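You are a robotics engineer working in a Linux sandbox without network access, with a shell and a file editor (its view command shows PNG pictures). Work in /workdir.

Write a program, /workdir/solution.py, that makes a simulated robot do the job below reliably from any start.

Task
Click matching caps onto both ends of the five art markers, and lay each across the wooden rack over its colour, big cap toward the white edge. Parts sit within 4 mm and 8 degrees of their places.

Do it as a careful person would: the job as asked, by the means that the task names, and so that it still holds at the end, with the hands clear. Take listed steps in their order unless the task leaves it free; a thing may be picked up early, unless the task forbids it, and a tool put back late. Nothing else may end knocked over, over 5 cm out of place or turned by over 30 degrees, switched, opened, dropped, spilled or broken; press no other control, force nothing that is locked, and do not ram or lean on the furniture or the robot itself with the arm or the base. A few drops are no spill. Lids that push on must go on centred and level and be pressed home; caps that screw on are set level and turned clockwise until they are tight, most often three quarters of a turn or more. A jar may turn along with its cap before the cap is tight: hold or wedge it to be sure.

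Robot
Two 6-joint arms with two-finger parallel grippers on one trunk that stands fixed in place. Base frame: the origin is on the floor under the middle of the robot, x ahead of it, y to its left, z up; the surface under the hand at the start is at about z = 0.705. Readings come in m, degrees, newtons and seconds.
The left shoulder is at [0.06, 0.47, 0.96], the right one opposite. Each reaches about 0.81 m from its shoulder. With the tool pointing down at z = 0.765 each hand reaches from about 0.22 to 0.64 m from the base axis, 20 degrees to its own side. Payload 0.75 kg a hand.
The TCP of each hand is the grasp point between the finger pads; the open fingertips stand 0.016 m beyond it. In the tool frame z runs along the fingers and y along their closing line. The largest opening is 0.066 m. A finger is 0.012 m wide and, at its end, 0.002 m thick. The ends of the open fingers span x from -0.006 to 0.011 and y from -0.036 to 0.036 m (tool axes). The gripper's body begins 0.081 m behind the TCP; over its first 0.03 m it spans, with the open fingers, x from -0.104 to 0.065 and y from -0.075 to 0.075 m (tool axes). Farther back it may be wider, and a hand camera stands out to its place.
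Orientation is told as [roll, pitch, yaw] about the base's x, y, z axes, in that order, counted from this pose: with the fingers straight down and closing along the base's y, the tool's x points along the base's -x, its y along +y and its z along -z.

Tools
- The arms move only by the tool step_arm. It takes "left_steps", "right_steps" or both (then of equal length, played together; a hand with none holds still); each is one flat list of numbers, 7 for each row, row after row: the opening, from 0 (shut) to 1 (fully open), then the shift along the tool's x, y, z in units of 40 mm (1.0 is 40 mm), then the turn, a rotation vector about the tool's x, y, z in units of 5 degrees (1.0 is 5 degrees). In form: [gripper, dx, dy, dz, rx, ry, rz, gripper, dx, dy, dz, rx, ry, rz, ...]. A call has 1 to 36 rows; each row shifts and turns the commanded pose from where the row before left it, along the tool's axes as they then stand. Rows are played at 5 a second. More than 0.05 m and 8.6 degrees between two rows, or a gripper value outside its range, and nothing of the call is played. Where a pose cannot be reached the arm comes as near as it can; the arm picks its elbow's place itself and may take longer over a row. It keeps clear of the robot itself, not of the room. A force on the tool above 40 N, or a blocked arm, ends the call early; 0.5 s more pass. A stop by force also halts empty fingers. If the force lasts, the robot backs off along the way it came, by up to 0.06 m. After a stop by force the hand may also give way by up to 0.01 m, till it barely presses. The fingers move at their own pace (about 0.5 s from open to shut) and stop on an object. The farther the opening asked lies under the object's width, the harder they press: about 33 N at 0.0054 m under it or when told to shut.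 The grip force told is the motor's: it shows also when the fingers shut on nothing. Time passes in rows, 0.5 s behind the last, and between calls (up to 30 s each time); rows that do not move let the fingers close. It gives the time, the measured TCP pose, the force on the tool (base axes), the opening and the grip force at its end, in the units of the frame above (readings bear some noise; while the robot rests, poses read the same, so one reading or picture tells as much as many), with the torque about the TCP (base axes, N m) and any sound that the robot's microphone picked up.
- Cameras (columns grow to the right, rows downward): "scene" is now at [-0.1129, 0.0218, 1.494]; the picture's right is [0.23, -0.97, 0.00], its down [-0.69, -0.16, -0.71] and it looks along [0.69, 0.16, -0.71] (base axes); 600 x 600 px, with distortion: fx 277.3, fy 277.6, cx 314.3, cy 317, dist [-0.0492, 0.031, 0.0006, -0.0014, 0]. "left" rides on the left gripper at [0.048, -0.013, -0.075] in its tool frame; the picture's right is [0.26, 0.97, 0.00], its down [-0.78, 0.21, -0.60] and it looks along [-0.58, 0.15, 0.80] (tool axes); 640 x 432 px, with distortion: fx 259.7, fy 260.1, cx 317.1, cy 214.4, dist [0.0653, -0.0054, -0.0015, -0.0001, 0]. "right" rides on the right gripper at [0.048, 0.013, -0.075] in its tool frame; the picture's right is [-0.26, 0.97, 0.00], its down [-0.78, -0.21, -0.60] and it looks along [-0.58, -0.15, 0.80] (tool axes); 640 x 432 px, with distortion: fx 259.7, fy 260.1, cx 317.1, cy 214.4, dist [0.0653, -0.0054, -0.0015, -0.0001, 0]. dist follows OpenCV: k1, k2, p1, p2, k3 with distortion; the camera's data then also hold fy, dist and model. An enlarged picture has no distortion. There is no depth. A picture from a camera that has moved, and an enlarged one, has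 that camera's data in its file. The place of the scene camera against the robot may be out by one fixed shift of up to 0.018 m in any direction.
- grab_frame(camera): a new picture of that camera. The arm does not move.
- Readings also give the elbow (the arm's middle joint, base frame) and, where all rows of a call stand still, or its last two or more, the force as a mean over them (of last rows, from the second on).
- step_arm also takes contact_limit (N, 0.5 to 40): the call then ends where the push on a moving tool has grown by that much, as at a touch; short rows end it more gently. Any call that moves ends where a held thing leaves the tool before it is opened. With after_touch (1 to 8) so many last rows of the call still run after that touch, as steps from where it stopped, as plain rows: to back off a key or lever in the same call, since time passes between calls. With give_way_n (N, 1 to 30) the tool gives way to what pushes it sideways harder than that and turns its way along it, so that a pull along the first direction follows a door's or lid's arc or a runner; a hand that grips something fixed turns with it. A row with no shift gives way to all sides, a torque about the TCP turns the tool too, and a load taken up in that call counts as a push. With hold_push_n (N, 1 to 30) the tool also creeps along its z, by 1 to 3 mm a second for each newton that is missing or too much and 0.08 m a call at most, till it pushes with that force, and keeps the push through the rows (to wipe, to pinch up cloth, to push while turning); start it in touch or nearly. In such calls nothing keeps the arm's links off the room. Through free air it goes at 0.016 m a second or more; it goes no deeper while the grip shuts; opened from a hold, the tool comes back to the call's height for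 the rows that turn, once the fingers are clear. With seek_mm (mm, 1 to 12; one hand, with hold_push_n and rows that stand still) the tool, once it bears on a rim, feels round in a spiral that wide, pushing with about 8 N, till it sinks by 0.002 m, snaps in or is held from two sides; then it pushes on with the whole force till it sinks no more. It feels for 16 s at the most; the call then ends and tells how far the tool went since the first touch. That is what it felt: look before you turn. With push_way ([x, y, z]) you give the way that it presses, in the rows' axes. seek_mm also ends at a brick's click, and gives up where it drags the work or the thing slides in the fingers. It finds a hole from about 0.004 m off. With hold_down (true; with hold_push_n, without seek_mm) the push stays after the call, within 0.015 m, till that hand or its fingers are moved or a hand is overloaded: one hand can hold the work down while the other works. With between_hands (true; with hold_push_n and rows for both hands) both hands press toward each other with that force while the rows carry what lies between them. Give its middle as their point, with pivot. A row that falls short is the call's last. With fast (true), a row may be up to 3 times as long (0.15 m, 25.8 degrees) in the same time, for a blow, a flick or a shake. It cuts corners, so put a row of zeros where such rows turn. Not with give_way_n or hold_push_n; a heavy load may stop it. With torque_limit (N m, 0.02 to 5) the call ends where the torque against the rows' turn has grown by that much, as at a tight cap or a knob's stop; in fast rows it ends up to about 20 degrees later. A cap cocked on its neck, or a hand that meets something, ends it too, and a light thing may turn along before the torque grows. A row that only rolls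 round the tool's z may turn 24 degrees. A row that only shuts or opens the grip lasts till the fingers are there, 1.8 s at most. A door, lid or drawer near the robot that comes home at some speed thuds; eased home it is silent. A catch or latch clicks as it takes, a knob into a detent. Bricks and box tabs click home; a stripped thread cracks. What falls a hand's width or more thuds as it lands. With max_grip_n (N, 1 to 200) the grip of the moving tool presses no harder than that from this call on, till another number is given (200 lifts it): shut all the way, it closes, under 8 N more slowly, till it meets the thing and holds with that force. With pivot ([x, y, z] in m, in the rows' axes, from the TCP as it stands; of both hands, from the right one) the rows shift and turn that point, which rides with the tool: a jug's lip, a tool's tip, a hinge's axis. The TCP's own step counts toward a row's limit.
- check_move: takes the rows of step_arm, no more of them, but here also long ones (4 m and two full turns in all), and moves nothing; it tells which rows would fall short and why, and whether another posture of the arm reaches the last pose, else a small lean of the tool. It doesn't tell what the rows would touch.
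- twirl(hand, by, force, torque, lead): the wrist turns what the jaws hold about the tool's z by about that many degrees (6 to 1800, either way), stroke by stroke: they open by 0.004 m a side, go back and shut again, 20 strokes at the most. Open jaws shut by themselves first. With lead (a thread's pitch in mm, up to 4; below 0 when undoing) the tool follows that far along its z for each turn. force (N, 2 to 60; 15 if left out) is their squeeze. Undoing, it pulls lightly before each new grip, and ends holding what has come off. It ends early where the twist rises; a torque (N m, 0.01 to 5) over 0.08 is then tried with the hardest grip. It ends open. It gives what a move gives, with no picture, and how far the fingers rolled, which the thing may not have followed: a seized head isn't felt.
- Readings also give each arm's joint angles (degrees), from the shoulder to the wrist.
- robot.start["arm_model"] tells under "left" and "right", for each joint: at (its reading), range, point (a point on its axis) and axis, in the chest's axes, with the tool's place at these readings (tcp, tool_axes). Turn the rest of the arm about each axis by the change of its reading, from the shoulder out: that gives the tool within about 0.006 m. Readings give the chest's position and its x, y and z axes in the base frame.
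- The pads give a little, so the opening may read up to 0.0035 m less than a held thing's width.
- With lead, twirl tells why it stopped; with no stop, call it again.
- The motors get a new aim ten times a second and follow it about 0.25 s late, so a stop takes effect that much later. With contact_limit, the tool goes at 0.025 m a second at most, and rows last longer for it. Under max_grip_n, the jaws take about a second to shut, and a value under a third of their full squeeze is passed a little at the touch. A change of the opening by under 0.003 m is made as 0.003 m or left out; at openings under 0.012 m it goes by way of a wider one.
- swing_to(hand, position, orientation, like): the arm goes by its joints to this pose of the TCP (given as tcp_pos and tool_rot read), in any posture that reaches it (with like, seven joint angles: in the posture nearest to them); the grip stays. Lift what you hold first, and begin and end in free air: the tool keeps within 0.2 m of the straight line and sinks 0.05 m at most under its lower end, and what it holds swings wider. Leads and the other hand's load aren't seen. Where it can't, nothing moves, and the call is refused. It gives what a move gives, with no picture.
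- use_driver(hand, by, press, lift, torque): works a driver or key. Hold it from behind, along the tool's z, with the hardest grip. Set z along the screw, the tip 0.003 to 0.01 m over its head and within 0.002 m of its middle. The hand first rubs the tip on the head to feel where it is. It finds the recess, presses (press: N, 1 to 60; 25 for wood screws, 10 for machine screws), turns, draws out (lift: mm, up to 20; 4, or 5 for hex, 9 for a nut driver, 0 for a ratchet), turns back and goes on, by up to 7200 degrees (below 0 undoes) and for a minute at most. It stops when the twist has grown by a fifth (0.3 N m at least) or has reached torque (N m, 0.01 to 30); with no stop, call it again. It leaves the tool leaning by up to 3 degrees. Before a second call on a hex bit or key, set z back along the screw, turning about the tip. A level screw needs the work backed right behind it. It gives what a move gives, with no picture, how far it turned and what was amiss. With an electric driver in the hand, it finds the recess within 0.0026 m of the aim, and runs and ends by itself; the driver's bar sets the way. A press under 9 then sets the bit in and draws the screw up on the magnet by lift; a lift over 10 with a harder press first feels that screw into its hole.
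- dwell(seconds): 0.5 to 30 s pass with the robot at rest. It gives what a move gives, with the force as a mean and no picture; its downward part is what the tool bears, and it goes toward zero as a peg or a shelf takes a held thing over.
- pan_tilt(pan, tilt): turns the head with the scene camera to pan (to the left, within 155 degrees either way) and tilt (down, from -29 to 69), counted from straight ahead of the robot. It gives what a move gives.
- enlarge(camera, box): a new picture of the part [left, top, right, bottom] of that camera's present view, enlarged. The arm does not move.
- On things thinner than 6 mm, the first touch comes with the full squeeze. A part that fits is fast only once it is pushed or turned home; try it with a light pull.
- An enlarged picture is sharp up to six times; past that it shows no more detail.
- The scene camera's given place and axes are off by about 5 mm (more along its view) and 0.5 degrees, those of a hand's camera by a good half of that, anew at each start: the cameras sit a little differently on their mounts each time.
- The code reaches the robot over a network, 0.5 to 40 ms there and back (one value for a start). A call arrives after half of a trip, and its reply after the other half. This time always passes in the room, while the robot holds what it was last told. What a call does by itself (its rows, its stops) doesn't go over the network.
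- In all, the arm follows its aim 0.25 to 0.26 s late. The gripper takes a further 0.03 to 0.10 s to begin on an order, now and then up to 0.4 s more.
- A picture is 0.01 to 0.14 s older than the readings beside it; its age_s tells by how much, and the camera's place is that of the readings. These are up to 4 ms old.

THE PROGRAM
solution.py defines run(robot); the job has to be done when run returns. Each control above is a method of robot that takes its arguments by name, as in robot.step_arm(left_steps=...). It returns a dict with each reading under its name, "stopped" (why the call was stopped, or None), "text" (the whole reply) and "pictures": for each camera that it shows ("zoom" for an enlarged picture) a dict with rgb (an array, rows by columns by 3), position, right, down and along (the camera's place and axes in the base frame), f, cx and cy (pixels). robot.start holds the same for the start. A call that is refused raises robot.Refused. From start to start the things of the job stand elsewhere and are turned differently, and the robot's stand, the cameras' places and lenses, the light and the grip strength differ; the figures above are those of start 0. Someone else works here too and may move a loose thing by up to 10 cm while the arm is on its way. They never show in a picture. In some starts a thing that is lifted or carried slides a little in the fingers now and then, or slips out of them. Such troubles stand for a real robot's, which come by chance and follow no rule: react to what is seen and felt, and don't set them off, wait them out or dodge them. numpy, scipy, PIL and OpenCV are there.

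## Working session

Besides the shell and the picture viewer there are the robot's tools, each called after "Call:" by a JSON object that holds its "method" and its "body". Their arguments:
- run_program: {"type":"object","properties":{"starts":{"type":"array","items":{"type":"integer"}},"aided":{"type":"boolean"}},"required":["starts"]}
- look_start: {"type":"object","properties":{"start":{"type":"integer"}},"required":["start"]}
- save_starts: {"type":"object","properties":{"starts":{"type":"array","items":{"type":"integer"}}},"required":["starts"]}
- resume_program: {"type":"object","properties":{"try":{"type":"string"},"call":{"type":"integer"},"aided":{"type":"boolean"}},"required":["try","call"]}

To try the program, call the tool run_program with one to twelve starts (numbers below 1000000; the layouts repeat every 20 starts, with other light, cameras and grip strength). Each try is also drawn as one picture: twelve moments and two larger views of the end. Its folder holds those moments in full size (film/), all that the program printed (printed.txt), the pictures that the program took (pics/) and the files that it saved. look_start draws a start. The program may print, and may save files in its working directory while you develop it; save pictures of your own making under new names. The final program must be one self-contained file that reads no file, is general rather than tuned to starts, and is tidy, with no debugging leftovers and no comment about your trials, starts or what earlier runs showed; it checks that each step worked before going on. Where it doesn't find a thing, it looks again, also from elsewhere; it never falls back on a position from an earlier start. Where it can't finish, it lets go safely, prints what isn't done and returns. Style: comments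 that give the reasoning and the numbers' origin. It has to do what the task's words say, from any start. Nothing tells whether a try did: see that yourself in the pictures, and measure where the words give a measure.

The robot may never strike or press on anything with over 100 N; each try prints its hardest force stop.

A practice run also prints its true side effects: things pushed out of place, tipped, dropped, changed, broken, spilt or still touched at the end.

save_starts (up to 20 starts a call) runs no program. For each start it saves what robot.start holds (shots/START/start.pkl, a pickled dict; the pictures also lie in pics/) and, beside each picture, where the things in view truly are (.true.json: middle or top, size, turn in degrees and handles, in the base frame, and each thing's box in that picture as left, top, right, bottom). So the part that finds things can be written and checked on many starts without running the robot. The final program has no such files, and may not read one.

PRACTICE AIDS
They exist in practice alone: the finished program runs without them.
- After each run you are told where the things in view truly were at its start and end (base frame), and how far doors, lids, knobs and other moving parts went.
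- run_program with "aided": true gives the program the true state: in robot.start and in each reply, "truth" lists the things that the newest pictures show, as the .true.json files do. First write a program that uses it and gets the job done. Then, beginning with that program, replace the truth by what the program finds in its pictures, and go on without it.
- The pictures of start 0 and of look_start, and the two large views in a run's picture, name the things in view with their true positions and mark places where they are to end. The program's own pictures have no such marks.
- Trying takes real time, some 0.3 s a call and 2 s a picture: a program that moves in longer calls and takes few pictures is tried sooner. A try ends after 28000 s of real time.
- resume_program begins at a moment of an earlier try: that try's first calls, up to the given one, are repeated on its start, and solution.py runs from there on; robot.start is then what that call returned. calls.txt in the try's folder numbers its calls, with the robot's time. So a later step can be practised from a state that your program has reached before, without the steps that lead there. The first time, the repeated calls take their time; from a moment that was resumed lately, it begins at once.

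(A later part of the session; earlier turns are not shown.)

View /workdir/m.png

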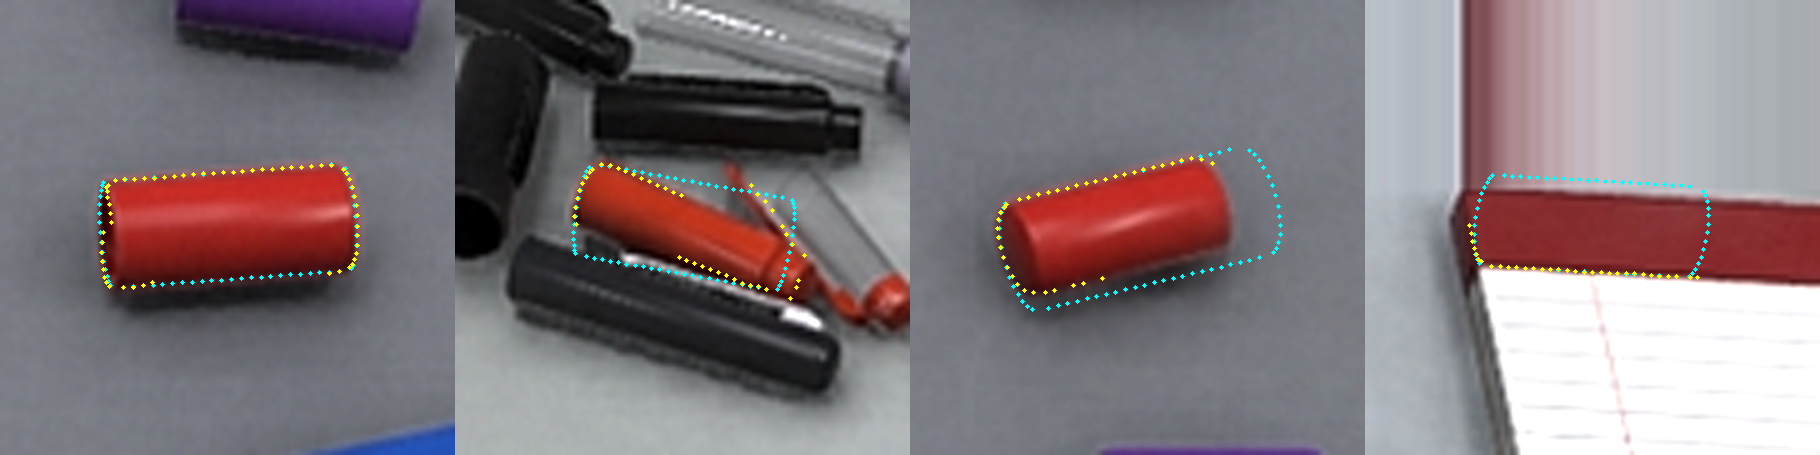

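```bash
cd /workdir && wc -l sol.py && sed -n 1,420p sol.py
```

```text
1862 sol.py
"""Click both caps onto each of five art markers, and lay the markers across the rack over their colours.

The left hand holds a marker by its barrel, the right hand brings its caps, and the two push them home in the air.
A cap that slides in the fingers before it clicks is pressed home with the marker standing upright on the mat.

The hands lie millimetres and degrees from where they are read, while a cap has only a millimetre or so of play on
its nib. So every close step is measured: outlines of the parts are fitted to the edges in pictures, and each fit also
refines a model of the arm's errors. After each marker, and after anything that goes wrong, the table is surveyed
and the work goes on from what is there.

Poses are 4 x 4 matrices in metres, in the base frame as the head camera sees it. Sizes of parts are in millimetres.
A marker's x axis points to its big end, a cap's out of its mouth, and the rack's to its white edge.
"""
from contextlib import suppress
from itertools import product

import cv2
import numpy as np
from scipy.linalg import block_diag
from scipy.ndimage import gaussian_filter1d
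from scipy.sparse.csgraph import dijkstra
from scipy.spatial.distance import cdist
from scipy.spatial.transform import Rotation

MM, DEG = 1e-3, np.pi / 180
UNITS = np.repeat([MM, DEG], 3)
UP = np.array([0.0, 0.0, 1.0])
SIDES = ('left', 'right')

# The markers and caps, as measured in pictures of them. Hues are in degrees, with the picture's greys made neutral.
HUE = {'red': 2, 'yellow': 45, 'green': 138, 'blue': 222, 'purple': 274}
RADIUS = {'marker': 7.5, 'big': 7.93, 'small': 6.7}
HALF = {'marker': 45.5, 'big': 17.7, 'small': 14.5}  # half the length of the barrel and of each cap
END = {'big': 1, 'small': -1}
NIB = {'big': 30, 'small': 25}  # how far each nib stands out of the barrel
GUIDE = {'big': 11, 'small': 8}  # from this gap on, the straight part of the nib's holder guides the cap
OVERRUN = -20  # the fingers slide less far along the parts: at such a gap, the cap has passed beside the barrel
# Outlines are pieces (x0, radius at x0, x1, radius at x1, paint). The paints are the part's own colour, white, grey,
# the gripper's black, and the own colour at a cap's open end.
PAINT = {'c': 0, 'w': 1, 'g': 2, 'k': 3, 'e': 4}
BARREL = [(-45.5, 7.5, -43.1, 7.5, 'w'), (-43.1, 7.4, -31.4, 7.4, 'c'), (-31.4, 7.5, 31.4, 7.5, 'w'),
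          (31.4, 7.4, 43.1, 7.4, 'c'), (43.1, 7.5, 45.5, 7.5, 'w')]
BARE = {'big': [(45.5, 6, 58.5, 6, 'g'), (58.5, 6, 66.5, 3.9, 'g'), (66.5, 2.8, 71, 2.8, 'c'), (71, 2.8, 75.5, 1.2, 'c')],
        'small': [(-70.3, 1, -64.5, 1.3, 'c'), (-64.5, 1.9, -55.5, 5, 'g'), (-55.5, 5, -45.5, 5, 'g')]}

# The rack, measured likewise. Its origin is in the middle of its colour patches, and its slots lie along y.
WOOD_HUE = 27
SLOT = {'red': 64, 'yellow': 32, 'green': 0, 'blue': -32, 'purple': -64}
PATCH_X, PATCH_Y, RAIL_X, TOOTH_Z = 22, 12, 24.5, 13  # half a patch; the notched rails' inner faces and their height
STRIP_IN, STRIP_OUT, STRIP_Y = 33.2, 52.8, 82  # the white edge
SEATED = 13.8  # height of a marker's axis in its notches
CENTRED = -1.0  # the big cap is the longer one: this lies between centring the barrel and centring the whole marker
TABLE, MAT = 0.705, 0.714  # heights of the table, as the task gives it, and of the 9 mm mat that the parts lie on
REST = {**RADIUS, 'rack': 10}  # height of each thing's origin over the mat

# The gripper, from the robot's description. BODY outlines its body, its camera and the wrist, in the tool frame.
DOWN = np.diag([-1.0, 1, -1, 1])  # the tool at no roll, pitch or yaw
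PAD_X, TIP_Z, FULL_OPEN = 2.5, 16, 66  # the middle of the fingers' ends; their largest opening
TIP = np.array([PAD_X, 0, TIP_Z]) * MM
BODY = MM * np.array([[x, s * y, z] for s in (1, 0.5, 0, -0.5, -1) for x, y, z in (
    (65, 35, -68), (25, 80, -81), (-25, 80, -81), (-62, 30, -95),
    (-115, 30, -95), (-115, 30, -120), (53, 37, -170), (-53, 37, -170))])
TRUNK, TRUNK_GAP = np.array([0.15, 0.822]), 42 * MM  # x and z of the trunk's front edge, and how far the robot keeps off it

# How far a fit may take a thing from where it is believed to be: one standard deviation of each shift and turn.
IN_HAND = np.array([3 * MM, 0.4 * MM, 2 * MM, 3 * DEG, 0.7 * DEG])  # it slides and pivots along the pads, but not across them
ON_MAT = np.array([1, 1, 0.1, 0.01, 0.1, 1.5]) * UNITS  # the mat gives height and tilt
RACK_PLAY = np.array([1, 1, 1.5, 2, 1, 1]) * UNITS  # the rack may stand with one edge off the mat
ADRIFT = np.array([4, 4, 6, 0.01, 4, 3]) * UNITS  # what has fallen or been moved may lie on something else
SEARCH = np.array([6, 6, 0, 0, 0, 10]) * UNITS  # a guess from the plan of the table

# Shares of a thing's outline that a fit must find: to end the search at once, to count as seen at all, and in a wrist
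# view, where the fingers cover part of it. Shadows and print hide some edges of any thing, and most of the rack's.
GOOD = {'rack': 0.6, 'marker': 0.7, 'big': 0.75, 'small': 0.75}
ENOUGH = {'rack': 0.35, 'marker': 0.5, 'big': 0.55, 'small': 0.55}
CLOSE = {'rack': 0.25, 'marker': 0.55, 'big': 0.55, 'small': 0.55}

FAST = 25 * MM  # a row of travel: half of what is allowed, as the soft arms trail their aim
CLEAR = 0.772  # travel height of the lowest point of a hand: 25 mm over the markers on the rack
RELEASE = 27  # opening for letting go: it frees a barrel by 6 mm a side and fits between its neighbours on the rack
FORCES = np.r_[3:15:3, 15:32:1.5]  # newtons, step by step: push fits take up to about 25, and at 40 the robot stops
HARD = 25  # strain (see Job.strain) of a pose that isn't worth trying
HANDOVER = 1.2  # strain counted for carrying a marker by a cap, which holds it less well than its barrel does
ROUNDS = 12  # fresh starts that one marker may take, the detours of laying it down and taking it anew included


class Trouble(Exception):
    """A step didn't work out."""


def trace(*a, **k):
    pass


# ---------------------------------------------------------------- geometry

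def rot(v):
    return cv2.Rodrigues(np.asarray(v, float))[0]


def rotvec(R):
    return Rotation.from_matrix(R).as_rotvec()


def pose(R=np.eye(3), p=(0, 0, 0)):
    T = np.eye(4)
    T[:3, :3], T[:3, 3] = R, p
    return T


def shift(x=0.0, y=0.0, z=0.0):
    return pose(p=(x, y, z))


def turn(x=0.0, y=0.0, z=0.0):
    return pose(rot([x, y, z]))


def heading(T):
    """The turn about the vertical that points x where a pose's x points."""
    return turn(z=np.arctan2(T[1, 0], T[0, 0]))


def inv(T):
    return pose(T[:3, :3].T, -T[:3, :3].T @ T[:3, 3])


def twist(x):
    """The pose of a shift and a rotation vector."""
    return pose(rot(x[3:6]), x[:3])


def nudged(grip, d):
    """A grip after the thing has shifted by d[:3] and pivoted by d[3:] about the place where the pads press on it."""
    pads = shift(PAD_X * MM, 0, 10 * MM)
    return pads @ twist([d[0], d[1], d[2], 0, d[3], d[4]]) @ inv(pads) @ grip


def between(A, B):
    """The shift and rotation vector that lead from A to B, in A's axes."""
    D = inv(A) @ B
    return np.r_[D[:3, 3], rotvec(D[:3, :3])]


def apply(T, X):
    return X @ T[:3, :3].T + T[:3, 3]


def norm(v):
    return np.linalg.norm(v, axis=-1)


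def unit(v):
    return v / (norm(v)[..., None] + 1e-12)


def square(M):
    """The rotation nearest to a matrix of rounded readings."""
    u, _, vt = np.linalg.svd(M)
    return u @ vt


def first(option):
    return option[0]


def jacobian(f, x):
    y = f(x)
    return np.array([(f(x + 1e-6 * e) - y) / 1e-6 for e in np.eye(len(x))]).T


# ---------------------------------------------------------------- pictures

class View:
    """A picture without distortion, as maps of brightness, colourfulness and hue."""
    def __init__(self, picture, camera):
        self.camera = camera
        rgb, self.f = picture['rgb'], picture['f']
        self.centre = np.array([picture['cx'], picture['cy']])
        if 'dist' in picture:
            lens = np.array([[self.f, 0, self.centre[0]], [0, picture['fy'], self.centre[1]], [0, 0, 1]])
            ideal = lens.copy()
            ideal[1, 1] = self.f
            maps = cv2.initUndistortRectifyMap(lens, np.array(picture['dist']), None, ideal, rgb.shape[1::-1], cv2.CV_32FC1)
            rgb = cv2.remap(rgb, *maps, cv2.INTER_CUBIC)
        self.raw = rgb  # dev
        self.pose = pose(square(np.c_[picture['right'], picture['down'], picture['along']]), picture['position'])
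        self.size = np.array(rgb.shape[1::-1])
        # Light and colour cast differ, so all is measured against the picture's greys: mostly the mat, which becomes 1.
        image = rgb.astype(np.float32)
        top = image.max(2)
        grey = image[(top > 45) & (top < 240) & (top - image.min(2) < 0.3 * top)]
        image = cv2.GaussianBlur(image / np.median(grey, 0), (0, 0), 0.7)
        self.luma = image.mean(2)
        self.chroma = image.max(2) - image.min(2)
        self.hue = cv2.cvtColor(image, cv2.COLOR_RGB2HSV)[..., 0]
        self.maps = {}

    def colour(self, name):
        """How strongly each pixel shows a colour. Red, wood and yellow lie close together and get narrower bands."""
        if name not in self.maps:
            off = np.abs((self.hue - HUE.get(name, WOOD_HUE) + 180) % 360 - 180)
            limit = 19 if name in ('red', 'yellow', 'wood') else 30
            self.maps[name] = self.chroma * np.clip((limit - off) / 8, 0, 1)
        return self.maps[name]

    def pixel(self, X):
        return X[..., :2] / X[..., 2:] * self.f + self.centre

    def inside(self, uv, margin=3):
        return ((uv > margin) & (uv < self.size - 1 - margin)).all(-1)


def sample(image, uv):
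    uv = uv.astype(np.float32)
    return cv2.remap(image, uv[..., 0], uv[..., 1], cv2.INTER_LINEAR, borderMode=cv2.BORDER_REPLICATE)


def edge_rows(points, tangent, inward, paint):
    """Edge points as rows of: place, direction of the edge, direction into the paint, paint."""
    return np.c_[points * MM, np.broadcast_to(tangent, points.shape), np.broadcast_to(inward, points.shape),
                 np.full(len(points), PAINT[paint])]


def line(a, b, inward, paint, step):
    a, b = np.array(a, float), np.array(b, float)
    at = np.linspace(0, 1, int(norm(b - a) / step) + 2)[1:-1, None]
    return edge_rows(a + (b - a) * at, unit(b - a), inward, paint)


def lathe_edges(profile, eye, step=1.5):
    """The edges that an eye sees of a part turned about x: its two sides, and the rims of its coloured pieces."""
    eye = eye / MM
    facing, rows = np.arctan2(eye[2], eye[1]), [np.zeros((0, 10))]
    for i, (x0, r0, x1, r1, paint) in enumerate(profile):
        slope = (r1 - r0) / (x1 - x0)
        # The sides are where the sight lines graze the piece; seen nearly end on, it has none.
        cos = (r0 + slope * (eye[0] - x0)) / np.hypot(eye[1], eye[2])
        if abs(cos) > 0.95:
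            continue
        half = np.arccos(cos)
        for a in (facing + half, facing - half):
            out = np.array([0, np.cos(a), np.sin(a)])
            rows.append(line([x0, 0, 0] + r0 * out, [x1, 0, 0] + r1 * out, -out, paint, step * (2 if paint == 'w' else 1)))
        if paint != 'c' or r0 < 5:
            continue
        for x, r, inward, last in ((x0, r0, 1, i == 0), (x1, r1, -1, i == len(profile) - 1)):
            # The thin white ring between a band and a cap blurs the rims on both its sides.
            beyond = i - 2 * inward
            if 0 <= beyond < len(profile) and profile[beyond][4] == 'c' and abs(profile[beyond][1 + inward] - x) < 3:
                continue
            # Of an end that faces the eye, the far half of the rim stands out; of any other rim, the near half.
            if last and (eye[0] - x) * inward < 0:
                a = facing + np.arange(half + 0.2, 2 * np.pi - half - 0.19, step / r)
            else:
                a = facing + np.arange(0.25 - half, half - 0.24, step / r)
            rows.append(edge_rows(np.c_[x + 0 * a, r * np.cos(a), r * np.sin(a)], np.c_[0 * a, -np.sin(a), np.cos(a)],
                                  [inward, 0, 0], 'c'))
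    return np.vstack(rows)


def patch_edges(colour, eye):
    """The outline of one colour patch, less what the rails hide."""
    eye, y, rows = eye / MM, SLOT[colour], []
    for s in (1, -1):
        rim = np.vstack([line([-PATCH_X, y + s * PATCH_Y, 0], [PATCH_X, y + s * PATCH_Y, 0], [0, -s, 0], 'c', 2),
                         line([s * PATCH_X, y - PATCH_Y, 0], [s * PATCH_X, y + PATCH_Y, 0], [-s, 0, 0], 'c', 2)])
        x = rim[:, 0] / MM
        rows.append(rim[np.abs(x + (eye[0] - x) * TOOTH_Z / eye[2]) < RAIL_X - 1])
    return np.vstack(rows)


def strip_edges(eye):
    """The outline of the white edge. Its inner side is hidden from behind the rail."""
    rows = [line([STRIP_OUT, -STRIP_Y, 0], [STRIP_OUT, STRIP_Y, 0], [-1, 0, 0], 'w', 1)]
    rows += [line([STRIP_OUT - 10, s * STRIP_Y, 0], [STRIP_OUT, s * STRIP_Y, 0], [0, -s, 0], 'w', 1) for s in (1, -1)]
    if eye[0] > STRIP_IN * MM:
        rows.append(line([STRIP_IN, -STRIP_Y, 0], [STRIP_IN, STRIP_Y, 0], [1, 0, 0], 'w', 1))
    return np.vstack(rows)


def flanks(colour, eye):
    """The long sides of the caps of a marker in its slot, which don't depend on how far along it lies."""
    middle = slot(colour)[:3, 3]
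    small, big = RADIUS['small'], RADIUS['big']
    rows = lathe_edges([(-69, small, -49, small, 'c'), (51, big, 77, big, 'c')], eye - middle)
    rows[:, :3] += middle
    return rows[rows[:, 3] > 0.9]


def unhidden(rows, eye, filled):
    """Those of the rack's edge points that the markers in these slots don't hide."""
    for colour in filled:
        P = rows[:, 1:3] / MM
        ray, to_axis = unit(eye[1:] / MM - P), [SLOT[colour], SEATED] - P
        rows = rows[np.abs(ray[:, 0] * to_axis[:, 1] - ray[:, 1] * to_axis[:, 0]) > RADIUS['marker'] + 2]
    return rows


def finger_edges(width):
    """The edges of the two fingertips that the wrist camera sees, in the tool frame, as measured in its pictures."""
    rows = []
    for s in (1, -1):
        def at(x, y, z):
            return [x, s * (width / 2 + y), z]
        rows += [line(at(7.45, 0, 16), at(-2.45, 0, 16), [0, s, 0], 'k', 1.2),
                 line(at(-2.45, 0, 16), at(-9.1, 1.8, -4), [0, s, 0], 'k', 1.5),
                 line(at(7.45, 1.95, 16), at(11.7, 10.4, -4), [-1, -s / 2, 0], 'k', 1.5)]
    return np.vstack(rows)


def find_edges(view, T, rows, colour, reach):
    """Look for each edge point of a thing at T in the camera, across the edge and up to reach pixels away.
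    Gives the points found, their pixels, normals and weights, and the number of points that could have been found."""
    X = apply(T, rows[:, :3])
    keep = X[:, 2] > 0.02
    keep[keep] = view.inside(view.pixel(X[keep]))
    rows, X = rows[keep], X[keep]
    p = view.pixel(X)
    if not len(rows):
        return X, p, p, np.zeros(0), 0
    t, inward = (unit(view.pixel(X + rows[:, i:i + 3] @ T[:3, :3].T * 1e-4) - p) for i in (3, 6))
    n = np.c_[-t[:, 1], t[:, 0]]
    n *= np.sign(np.sum(n * inward, 1))[:, None]
    d = np.arange(-reach - 4, reach + 4.01, 0.5)
    uv = p[:, None] + d[:, None] * n[:, None]
    luma, chroma, tint = (sum(sample(image, uv + k * t[:, None]) for k in (-1, 0, 1)) / 3
                          for image in (view.luma, view.chroma, view.colour(colour) if colour else view.chroma))
    # The edge is the steepest rise into the paint, near ones preferred; a parabola gives the fraction of a pixel.
    paint = rows[:, 9].astype(int)
    level = np.choose(paint[:, None], [tint, luma, -luma, -luma, tint])
    slope = gaussian_filter1d(level, 1.5, axis=1, order=1)
    peak = (slope >= np.roll(slope, 1, 1)) & (slope > np.roll(slope, -1, 1)) & (np.abs(d) <= reach)
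    i = np.clip(np.argmax(slope * peak * np.exp(-0.5 * (d / reach) ** 2), 1), 7, len(d) - 8)

    def at(values, k):
        return values[np.arange(len(i)), i + k]
    a, b, c = at(slope, -1), at(slope, 0), at(slope, 1)
    found = p + (d[i] + 0.25 * (a - c) / np.minimum(a - 2 * b + c, -1e-6))[:, None] * n
    # An edge counts if the right paint lies inside it, and outside it neither that paint nor the black gripper,
    # whose own outline would be taken for the thing's. The gripper is under a third as bright as the mat.
    lit = at(luma, -7) + at(chroma, -7) > 0.33
    plain = lit & (at(luma, 7) > 0.28) & (at(tint, 5) < 0.3)
    keep = at(peak, 0) & (at(level, 5) - at(level, -5) > 0.15) & view.inside(found)
    tinted = at(tint, -6) < 0.5 * at(tint, 6)
    # A finger's face may catch the light, but stays darker than the mat and than what lies behind it.
    dark = at(luma, 5) < 0.7 * np.minimum(at(luma, -5), 1)
    keep &= np.choose(paint, [lit & tinted, plain, plain & (at(tint, -5) < 0.3), dark, tinted])
    tried = len(rows) if view.camera == 'scene' else np.sum(keep | lit | (paint == PAINT['k']))
    # White and grey edges shift with shading and shadows, so they weigh less than coloured ones.
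    return rows[keep, :3], found[keep], n[keep], np.array([1, 0.6, 0.3, 1, 1])[paint[keep]], tried


class Fit:
    """Fit outlines to pictures, looking for their edges within ever fewer pixels (reaches).
    shapes: (view, edges(eye), colour); place(x): each shape's pose in its camera; prior: deviations or covariance of x.
    Gives x with its covariance, and for each shape how many edge points were tried and how many of them hit."""

    def __init__(self, shapes, place, prior, reaches, x=None):
        prior = np.asarray(prior, float)
        stiff = np.diag(prior ** -2) if prior.ndim == 1 else np.linalg.inv(prior)
        x = np.zeros(len(prior)) if x is None else np.array(x, float)
        for reach in reaches:
            found = [find_edges(view, T, edges(inv(T)[:3, 3]), colour, reach)
                     for (view, edges, colour), T in zip(shapes, place(x))]

            def misses(x):
                return np.concatenate([np.sum((shape[0].pixel(apply(T, f[0])) - f[1]) * f[2], 1)
                                       for shape, T, f in zip(shapes, place(x), found)])
            trust, miss, J = np.concatenate([f[3] for f in found]), misses(x), jacobian(misses, x)
            step = np.zeros(len(x))
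            # Gauss-Newton with Geman-McClure weights, narrowed step by step, so that wrong edges drop out.
            for scale in np.geomspace(max(reach / 2, 1), max(reach / 8, 0.6), 6):
                w = trust / (1 + ((miss + J @ step) / scale) ** 2) ** 2 / (1.2 * scale) ** 2
                H = J.T @ (J * w[:, None]) + stiff
                step = -np.linalg.solve(H, J.T @ (w * miss) + stiff @ x)
            x = x + step
        close = np.split(np.abs(misses(x)) < max(1.0, reach / 3), np.cumsum([len(f[0]) for f in found])[:-1])
        self.x, self.cov = x, np.linalg.inv(H)
        self.hits, self.tried = np.array([c.sum() for c in close]), np.array([f[4] for f in found])
        trace('fit', shapes, place(x), found, self)


class Thing:
    """The rack, a marker or a cap, with what is known of it."""
    def __init__(self, kind, colour, at=None):
        self.kind, self.colour, self.pose = kind, colour, at
        self.has = set()  # the caps on a marker, or the colours on the rack
        self.slack = set()  # those of the caps that are on but haven't clicked
        self.seen, self.mouth_seen = False, False
        self.missed = None  # where a wrist camera last looked for it in vain
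        self.rounds = self.shelved = self.squeezed = 0  # tries so far
        self.play = RACK_PLAY if kind == 'rack' else ON_MAT

    def __str__(self):
        return {'rack': 'rack', 'marker': f'{self.colour} marker'}.get(self.kind, f'{self.kind} {self.colour} cap')

    def profile(self):
        if self.kind != 'marker':
            return [(-HALF[self.kind], RADIUS[self.kind], HALF[self.kind], RADIUS[self.kind], 'c')]
        ends = dict(BARE)
        for kind in self.has:
            x = END[kind] * (HALF['marker'] + HALF[kind])
            ends[kind] = [(x - HALF[kind], RADIUS[kind], x + HALF[kind], RADIUS[kind], 'c')]
        return ends['small'] + BARREL + ends['big']

    def axis(self, count=5):
        """Points along the thing's length, in its own frame."""
        if self.kind == 'rack':
            return np.linspace([0, -76 * MM, 0], [0, 76 * MM, 0], count)
        return np.linspace([self.profile()[0][0] * MM, 0, 0], [self.profile()[-1][2] * MM, 0, 0], count)

    def spots(self):
        """Places (mm) seen from above, each with a paint that it shows (+1) or doesn't (-1)."""
        if self.kind == 'rack':
            return ([(x, y, c, 1) for c, y in SLOT.items() if c not in self.has for x in (-10, 0, 10)]
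                    + [(47, y, 'white', 1) for y in (-48, -16, 16, 48)]
                    + [(x, y, 'wood', 1) for x in (-33, 33) for y in (-48, -16, 16, 48)])
        c, half, r = self.colour, HALF[self.kind], RADIUS[self.kind]
        if self.kind == 'marker':
```

```bash
cd /workdir && sed -n 420,800p sol.py
```

```text
        if self.kind == 'marker':
            bands = [-37, 37] + [60 * END[kind] for kind in self.has]
            return ([(x, y, c, sign) for x in bands for y, sign in ((-13, -1), (-4, 1), (0, 1), (4, 1), (13, -1))]
                    + [(x, 0, 'white', 1) for x in (-26, -13, 0, 13, 26)]
                    + [(x, y, 'white', -1) for x in (-13, 13) for y in (-14, 14)])
        return ([(x, y, c, sign) for x in (4 - half, 0, half - 4) for y, sign in ((-2 * r, -1), (-3, 1), (3, 1), (2 * r, -1))]
                + [(x * (half + r + 2), 0, c, -1) for x in (-1, 1)])

    def distance(self, points):
        """How far the nearest of some points is from the thing, below 0 if inside. The rack is a board and two rails."""
        X = apply(inv(self.pose), points) / MM
        if self.kind == 'rack':
            boxes = [([-40, -84, -10], [54, 84, 0])] + [([x - 4, -80, 0], [x + 4, 80, TOOTH_Z]) for x in (-28.5, 28.5)]
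        else:
            boxes = [self.axis(2) / MM]
        beyond = np.array([np.maximum(low - X, X - high) for low, high in boxes])
        return ((norm(np.maximum(beyond, 0)) + np.minimum(beyond.max(2), 0)).min() - RADIUS.get(self.kind, 0)) * MM

    def edges(self, eye):
        rows = lathe_edges(self.profile(), eye)
        if self.kind in END:
            # The fingers leave the last 7 mm free, so there an edge counts against a dark background too.
            rows[rows[:, 0] > (HALF[self.kind] - 7) * MM, 9] = PAINT['e']
        return rows

    def shapes(self, view):
        """The thing's outlines for a Fit."""
        if self.kind == 'rack':
            wood = [(view, lambda eye, c=c: unhidden(patch_edges(c, eye) if c else strip_edges(eye), eye, self.has), c)
                    for c in [*SLOT, None]]
            return wood + [(view, lambda eye, c=c: flanks(c, eye), c) for c in self.has]
        return [(view, self.edges, self.colour)]

    def match(self, view, eye, at, reaches, play):
        """Fit the thing to one picture from a guess: the share of its edges found, and its pose."""
        shapes = self.shapes(view)
        fit = Fit(shapes, lambda x: [inv(eye) @ at @ twist(x)] * len(shapes), np.maximum(SEARCH, play), reaches)
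        return fit.hits.sum() / max(fit.tried.sum(), 30), at @ twist(fit.x)

    def wears(self, kind, view, eye):
        """Whether a marker shows this cap's colour where the bare nib's holder would be grey."""
        spots = apply(inv(eye) @ self.pose @ seat(kind), np.array([[x, 0, 0] for x in (9, 12, 15)]) * MM)
        return sample(view.colour(self.colour), view.pixel(spots)[None]).max() > 0.15

    def find_mouth(self, view, at):
        """Tell by the end that faces the camera which way round a cap lies. at: the cap's pose in the camera.
        An open end is darker in its upper half, where the eye looks deep into the cap, than lower down and at its rim."""
        eye, half, r = inv(at)[:3, 3], HALF[self.kind] * MM, RADIUS[self.kind] * MM
        end, up = np.array([np.sign(eye[0]) * half, 0, 0]), unit(eye * [0, 1, 1])
        # From too far or too much from the side, the end's face is only a few pixels high.
        if abs(eye[0]) - half < np.sin(22 * DEG) * norm(eye - end) or norm(eye) > 0.25:
            return

        def face(across, heights):
            points = [end + r * (a * np.cross([1, 0, 0], up) + h * up) for a in across for h in heights]
            return view.pixel(apply(at, np.array(points)))[None]
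        row = np.linspace(-0.45, 0.45, 5)
        parts = face(row, (0.05, 0.2, 0.35)), face(row, (-0.4, -0.55, -0.7)), face((-0.85, 0.85), np.linspace(-0.3, 0.3, 5))
        if min(sample(view.colour(self.colour), uv).min() for uv in parts) < 0.06:
            return
        upper, lower, rim = (np.median(sample(view.luma, uv)) for uv in parts)
        depth = upper ** 2 / (lower * rim)
        trace('mouth', str(self), eye[0] > 0, round(depth, 2))
        # A closed end is evenly lit and gives 1 or more, an open one 0.6 or less; in between, look again.
        self.mouth_seen = not 0.65 < depth < 0.85
        if self.mouth_seen and (depth < 0.75) != (eye[0] > 0):
            self.pose = self.pose @ turn(z=np.pi)


class Plan:
    """The table from above, as far as the arms reach, as maps from 0 to 1 of each paint."""
    CELL = 2 * MM

    def __init__(self, view, eye):
        x, y = np.meshgrid(np.arange(0.16, 0.75, self.CELL), np.arange(-0.5, 0.5, self.CELL), indexing='ij')
        self.points = np.dstack([x, y, np.full(x.shape, MAT + RADIUS['marker'] * MM)])
        X = apply(inv(eye), self.points)
        uv = view.pixel(X)
        shown = view.inside(uv) & (X[..., 2] > 0)
        paints = {name: (view.colour(name) - 0.15) / 0.3 for name in HUE}
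        paints['white'] = (view.luma - 1.1 - view.chroma / 2) / 0.2
        paints['wood'] = np.minimum(view.colour('wood') / 0.15, (0.9 - view.luma) / 0.2)
        self.maps = {name: cv2.GaussianBlur(sample(np.clip(m, 0, 1), uv) * shown, (0, 0), 1) for name, m in paints.items()}

    def guesses(self, thing, count=4):
        """The likeliest poses of a thing, by laying its spots over the maps at every place and turn."""
        best, turns = np.full(self.points.shape[:2], -np.inf), np.zeros(self.points.shape[:2])
        for yaw in np.arange(0, 360 if thing.kind == 'rack' else 180, 6) * DEG:
            R = rot(UP * yaw)[:2, :2] * MM / self.CELL
            score = sum(sign * np.roll(self.maps[paint], -np.round(R @ (x, y)).astype(int), (0, 1))
                        for x, y, paint, sign in thing.spots())
            turns[score > best] = yaw
            best = np.maximum(best, score)
        # Guesses must come near the best one and show a third of their spots; the edge fit then judges them.
        enough = max(0.75 * best.max(), 0.35 * sum(spot[3] > 0 for spot in thing.spots()))
        for _ in range(count):
            cell = np.unravel_index(best.argmax(), best.shape)
            if best[cell] < enough:
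                return
            yield shift(*self.points[cell][:2], MAT + REST[thing.kind] * MM) @ turn(z=turns[cell])
            best[norm(self.points - self.points[cell]) < 15 * MM] = -np.inf


# ---------------------------------------------------------------- arms

def hand_points(opening):
    """Points on the gripper, in the tool frame. The fingers widen and thicken with the height over their tips."""
    fingers = [[x, s * (opening / 2 + 2 + 0.37 * up), TIP_Z - up]
               for up in (0, 4, 8, 12, 16, 22, 30, 45) for x in (-2.5 - 0.33 * up, PAD_X, 7.5 + 0.21 * up) for s in (1, -1)]
    return np.vstack([np.array(fingers) * MM, BODY])


def trunk_gap(T):
    """How far the gripper's body is from the robot's own trunk when the tool reads as T."""
    return norm(np.maximum(apply(T, BODY)[:, [0, 2]] - TRUNK, 0)).min()


def grip_for(kind, way, tilt, roll=0.0):
    """Pose in the hand of a thing taken off the mat, with the camera toward its x axis or away from it (way).
    The hand tilts along the thing and rolls about it, and its lowest fingertip corner stays 0.8 mm over the mat."""
    r = RADIUS[kind]
    depth = ((r - 0.8 - (r + 2) * abs(np.sin(roll))) / np.cos(roll) - 5 * abs(np.sin(tilt))) / np.cos(tilt)
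    return inv(turn(z=(way > 0) * np.pi) @ turn(y=np.pi) @ turn(y=tilt) @ shift(-PAD_X * MM, 0, (depth - TIP_Z) * MM))


def hand_at(place, grip, roll):
    """The hand's pose when what it holds lies at a place. A round thing leaves the roll about its axis free."""
    return place @ turn(x=roll) @ inv(grip)


def seat(kind):
    """The end of the barrel that takes this cap, in the marker's frame, with x pointing outward."""
    return turn(z=(kind == 'small') * np.pi) @ shift(HALF['marker'] * MM)


def marker_in(kind, grip):
    """The marker's pose in a hand that holds it by this cap."""
    return grip @ shift(HALF[kind] * MM) @ turn(z=np.pi) @ inv(seat(kind))


def slot(colour):
    """A marker's place, in the rack's frame."""
    return shift(CENTRED * MM, SLOT[colour] * MM, SEATED * MM)


def stances(at):
    """The two ways in which the rack can stand about a pose: level, or tipped from the mat's far edge onto the table."""
    middle, yaw = shift(*at[:2, 3], MAT + REST['rack'] * MM), heading(at)
    # Tipped, it slopes by the mat's thickness over about half its extent along the base's x.
    overhang = np.abs(yaw[0, :2]) @ [47, 84] + 15
    return middle @ yaw, middle @ turn(y=(MAT - TABLE) / MM / overhang) @ yaw


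def face(kind):
    """The closed end of this cap on a marker, in the marker's frame, with x pointing inward."""
    return seat(kind) @ shift(2 * HALF[kind] * MM) @ turn(z=np.pi)


def footing(marker):
    """The cap to stand a marker on, a clicked one if it has one, and the grip for that.
    With the camera toward this cap and 25 degrees of tilt, the gripper clears both the rack and the other hand."""
    low = min(END, key=lambda kind: kind in marker.slack)
    return low, grip_for('marker', END[low], 25 * DEG)


def standing(place, low, rise):
    """Pose of a marker that rises from the rim of this cap along the x axis of a place on the mat."""
    return place @ shift(z=RADIUS[low] * np.cos(rise) * MM) @ turn(y=-rise) @ inv(face(low))


def poke(top, holder, lean, spin):
    """Pose of a shut hand whose fingertips press down on a point, leaning away from the hand that holds the marker."""
    away = np.arctan2(holder[1, 2], holder[0, 2])
    return shift(*top) @ turn(z=away) @ turn(y=lean) @ turn(z=spin) @ DOWN @ shift(*-TIP)


class Arm:
    """One arm. q: its joints as read; aim: as commanded; hand(): where the tool truly is, by the errors learnt so far."""
    JOINTS = [0, 1, 3, 4, 5, 6]  # the third of the seven readings never moves
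    SLACK = np.array([0.1, 0, 0.3, 0.05, 0.15, 0.05]) * DEG  # how far friction holds each joint behind its aim, as measured
    LEARN = np.array([0.25, 0.6, 0.35, 0.3, 0.3, 0.3])  # the share of a shortfall that goes into the next command
    EASE = np.array([3, 0.001, 0.7, 1.5, 1.5, 1.5]) * DEG  # each joint's part in fine moves: none for the sticky shoulder
    STIFFNESS = np.array([155, 265, 227, 80, 200, 60])  # N m a radian, from the joints' lag against the force readings
    LOCAL = np.r_[[1.5 * MM] * 3, [0.4 * DEG] * 3]  # the part of the hand's error that holds only near one posture

    def __init__(self, side, start):
        model, chest = start['arm_model'][side], np.array(start['chest position'])
        self.side = side
        self.zero = np.array(model['at'])[self.JOINTS] * DEG
        self.range = np.array(model['range'])[self.JOINTS] * DEG
        self.points = np.array(model['point'])[self.JOINTS] + chest
        self.axes = unit(np.array(model['axis'])[self.JOINTS])
        self.tool = pose(square(np.array(model['tool_axes']).T), np.array(model['tcp']) + chest)
        self.wrist = apply(inv(self.tool), self.points[4])
        self.upper, self.fore = norm(self.points[2] - self.points[1]), norm(self.points[4] - self.points[2])
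        self.read(start)
        self.aim, self.opening = self.q.copy(), FULL_OPEN
        # sag: each joint's standing lead; heft: the shoulder's lead for lifting. adapt() refines all three.
        self.sag, self.slack, self.heft = np.array([0, -0.1, -0.3, 0, 0, 0]) * DEG, self.SLACK.copy(), 2.7 * DEG
        view = View(start['pictures'][side], side)
        self.eye, self.fingers = inv(self.tcp) @ view.pose, 0  # the camera in the tool frame; how well it has seen the fingers
        self.find_fingers(view)
        # Errors of the six joints, of the tool on the wrist, of the arm against the head camera, and the local ones.
        # Their spreads follow the robot's description: some millimetres and degrees, and up to 18 mm for the head.
        self.error = np.zeros(21)
        self.cov = np.diag(np.r_[[2 * DEG] * 6, [3 * MM] * 3, [0.5 * DEG] * 3, [8 * MM] * 3, self.LOCAL] ** 2)
        self.seen_at = self.q.copy()
        self.holds, self.grip = None, None
        self.outward = 1 if side == 'left' else -1

    def find_fingers(self, view):
        """Correct the camera's place on its mount by a picture of the open fingertips. A dark background hides some of
        their edges, so the picture that shows most of them counts; with under 60 % the fit may be millimetres off."""
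        fit = Fit([(view, lambda eye: finger_edges(self.width), None)], lambda x: [inv(self.eye) @ twist(x)],
                  [4 * MM] * 3 + [0.15 * DEG] * 3, [16, 8, 4, 2])
        share = fit.hits[0] / max(fit.tried[0], 30)
        trace('fingers', self.side, fit.hits, fit.tried, fit.x / UNITS)
        if share > max(self.fingers, 0.6):
            self.eye, self.fingers = inv(twist(fit.x)) @ self.eye, share

    def read(self, reply):
        """Take in a reply. The tool's pose is told more finely than the joint angles, so it refines them."""
        R = Rotation.from_euler('xyz', reply[self.side + '_tool_rot'], degrees=True).as_matrix() @ np.diag([-1, 1, -1])
        self.tcp = pose(R, reply[self.side + '_tcp_pos'])
        self.q = self.polish(self.tcp, np.array(reply[self.side + '_joint angles'])[self.JOINTS] * DEG)
        self.width, self.force = reply[self.side + '_gripper_width'] / MM, norm(reply[self.side + '_contact_force'])

    def chain(self, q):
        """The tool's pose as the robot would read it at these joint angles, and its Jacobian."""
        T, axes, points = np.eye(4), [], []
        for axis, point, angle in zip(self.axes, self.points, q - self.zero):
            axes.append(T[:3, :3] @ axis)
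            points.append(apply(T, point))
            R = rot(axis * angle)
            T = T @ pose(R, point - R @ point)
        T, axes = T @ self.tool, np.array(axes)
        return T, np.vstack([np.cross(axes, T[:3, 3] - np.array(points)).T, axes.T])

    def polish(self, T, q):
        """Newton steps from nearly right joint angles to those at which the tool reads as T."""
        for _ in range(4):
            now, J = self.chain(q)
            miss = np.r_[T[:3, 3] - now[:3, 3], rotvec(T[:3, :3] @ now[:3, :3].T)]
            q = q + np.linalg.solve(J.T @ J + 1e-6 * np.eye(6), J.T @ miss)
        return q

    def model(self, q, error):
        return shift(*error[12:15]) @ self.chain(q + error[:6])[0] @ twist(error[6:12] + error[15:])

    def nearness(self, q):
        """How much of the local error, seen in one posture, still holds in this one."""
        return np.exp(-np.sum(((q - self.seen_at) / (np.array([20, 20, 20, 60, 60, 90]) * DEG)) ** 2))

    def hand(self, q=None):
        q = self.q if q is None else q
        return self.model(q, np.r_[self.error[:15], self.error[15:] * self.nearness(q)])

    def solve(self, H, exact=True):
        """Joint angles that put the hand at H, or None: the arm's triangle gives the wrist's place, Euler angles the rest.
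        Without exact, it is a few millimetres off, which will do for planning."""
        T = shift(*-self.error[12:15]) @ H @ inv(twist(self.error[6:12]))
        w = apply(T, self.wrist) - self.points[1]
        d, a, b = norm(w), self.upper, self.fore
        if not 0.1 < d < a + b - 2 * MM:
            return None
        slope = np.arctan2(np.hypot(*w[:2]), w[2])
        upper = slope - np.arccos((a * a + d * d - b * b) / (2 * a * d))
        fore = slope + np.arccos((b * b + d * d - a * a) / (2 * b * d))
        shoulder = upper - 11.3 * DEG  # the upper arm is cranked by this angle in the arm's model
        q = np.array([np.arctan2(w[1], w[0]) * np.sign(self.axes[0, 2]), shoulder, fore - shoulder, 0, 0, 0])
        straight, J = self.chain(q)
        roll, pitch, spin = J[3:, 3:].T
        B = np.c_[roll, pitch, np.cross(roll, pitch)]
        q[3:] = Rotation.from_matrix(B.T @ T[:3, :3] @ straight[:3, :3].T @ B).as_euler('XYX') * [1, 1, np.sign(roll @ spin)]
        if exact:
            q = self.polish(T, q)
            T = T @ inv(twist(self.error[15:] * self.nearness(q - self.error[:6])))
            q = self.polish(T, q)
        q = q - self.error[:6]
        return q if self.room(q) > 0 else None

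    def room(self, q):
        """How far the joints are from the nearest end of their ranges."""
        return np.minimum(q - self.range[:, 0], self.range[:, 1] - q).min()

    def reach(self, q):
        """Level distance of the wrist from the shoulder."""
        return norm((apply(self.chain(q)[0], self.wrist) - self.points[1])[:2])

    def lead(self, q, way=np.zeros(6)):
        """How far the command must lie from the joints to move each one this way (-1 or 1; 0 holds it)."""
        lead = self.sag + self.slack * way
        # The shoulder comes down freely, but lifting takes degrees of lead, and more the farther the arm reaches out.
        lead[1] = np.interp(way[1], (-1, 1), (-self.heft * (0.2 + 1.6 * self.reach(q)), self.sag[1]))
        return lead

    def adapt(self, short, way):
        """Learn the friction from how far a move fell short, unless it fell so short that something was in the way."""
        if np.abs(short).max() > 3 * DEG:
            return
        step = self.LEARN * np.clip(short, -DEG, DEG)
        self.heft = np.clip(self.heft + step[1] * min(way[1], 0), 2 * DEG, 4 * DEG)
        step[1] = np.clip(self.sag[1] + step[1] * max(way[1], 0), -1.5 * DEG, 0.8 * DEG) - self.sag[1]
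        self.sag += step
        self.slack = np.clip(self.slack + step * way / 2, self.SLACK / 2, self.SLACK * 1.4)

    def outline(self):
        """Points on the hand and on what it holds, in the tool frame."""
        load = [apply(self.grip, self.holds.axis(2))] if self.holds else []
        return np.vstack([hand_points(self.opening)] + load)

    def lowest(self):
        return apply(self.hand(), self.outline())[:, 2].min()

    def raised(self, height):
        """Joint angles that lift the hand by the shoulder alone, which is always possible."""
        return self.q + np.eye(6)[1] * height / min(self.chain(self.q)[1][2, 1], -0.2)

    def rows(self, aim, speed):
        """How many rows the way to an aim takes. A loose cap is swung at half the pace, lest it fly off."""
        way = norm(self.chain(aim)[0][:3, 3] - self.chain(self.aim)[0][:3, 3])
        swing = np.abs(self.aim - aim).sum() / (4 * DEG if self.holds and self.holds.slack else 8 * DEG)
        return int(max(way / speed, swing)) + 1

    def path(self, aim, count):
        """Poses to command on the way to an aim: the tool turns as evenly moving joints would turn it, but goes straight.
        On the way, no part of the hand dips, or nears the trunk, more than it does at the ends."""
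        share = np.linspace(0, 1, count + 1)
        path = np.array([self.chain(self.aim + (aim - self.aim) * s)[0] for s in share])

        def straight(values):
            return np.linspace(values[0], values[-1], count + 1)
        path[:, :3, 3] = straight(path[:, :3, 3])
        lowest = (path[:, 2, :3] @ self.outline().T).min(1)
        path[:, 2, 3] += np.maximum(straight(lowest) - lowest, 0)
        gaps = np.minimum([trunk_gap(T) for T in path], TRUNK_GAP)
        path[:, :3, 3] += np.outer(np.maximum(straight(gaps) - gaps, 0), [1, 0, 1])
        return list(path[1:])

    def sees(self, H, points):
        """Whether the wrist camera has these points in view, a tenth inside its borders, when the hand is at H."""
        X = apply(inv(H @ self.eye), points)
        return (np.abs(X[:, :2]) < X[:, 2:] * [1.1, 0.72]).all()

    def loosen(self, play):
        """Let the next picture shift the hand by about this much more, whatever earlier ones have told."""
        self.cov[15:18, 15:18] += np.eye(3) * play ** 2

    def doubt(self):
        """The Jacobian of the hand's pose by the errors, and that pose's covariance. Local errors fade as the arm moves."""
        keep = np.r_[np.ones(15), np.full(6, self.nearness(self.q))]
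        self.error = self.error * keep
        self.cov = self.cov * np.outer(keep, keep) + np.diag(np.r_[np.zeros(15), (1.05 - keep[15:] ** 2) * self.LOCAL ** 2])
        self.seen_at = self.q.copy()
        H = self.hand()
        J = jacobian(lambda e: between(H, self.model(self.q, e)), self.error)
        return J, J @ self.cov @ J.T

    def learn(self, J, before, offset, after):
        """Kalman update of the errors from a fit that moved the hand by an offset and narrowed its covariance."""
        seen = self.hand() @ twist(offset)
        gain = self.cov @ J.T @ np.linalg.inv(before)
        self.cov = self.cov - gain @ (before - after) @ gain.T
        for _ in range(3):
            self.error = self.error + gain @ between(self.hand(), seen)


class Job:
    """The two arms, the things, and all the steps of the work."""
    def __init__(self, robot):
        self.robot, self.plain = robot, robot.start['pictures']
        self.left, self.right = self.arms = [Arm(side, robot.start) for side in SIDES]
        self.rack = Thing('rack', None)
        self.markers = [Thing('marker', colour) for colour in HUE]
        self.caps = {(kind, colour): Thing(kind, colour) for kind in END for colour in HUE}
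        # The head camera's pose; the corners of the mat's used part; clicks heard; the held cap's gap to its seat (mm).
        self.head, self.mat, self.snaps, self.gap = None, None, 0, np.inf

    def loose(self):
        """All that is neither in a hand nor on a marker."""
        caps = [self.caps[kind, marker.colour] for marker in self.markers for kind in END if kind not in marker.has]
```

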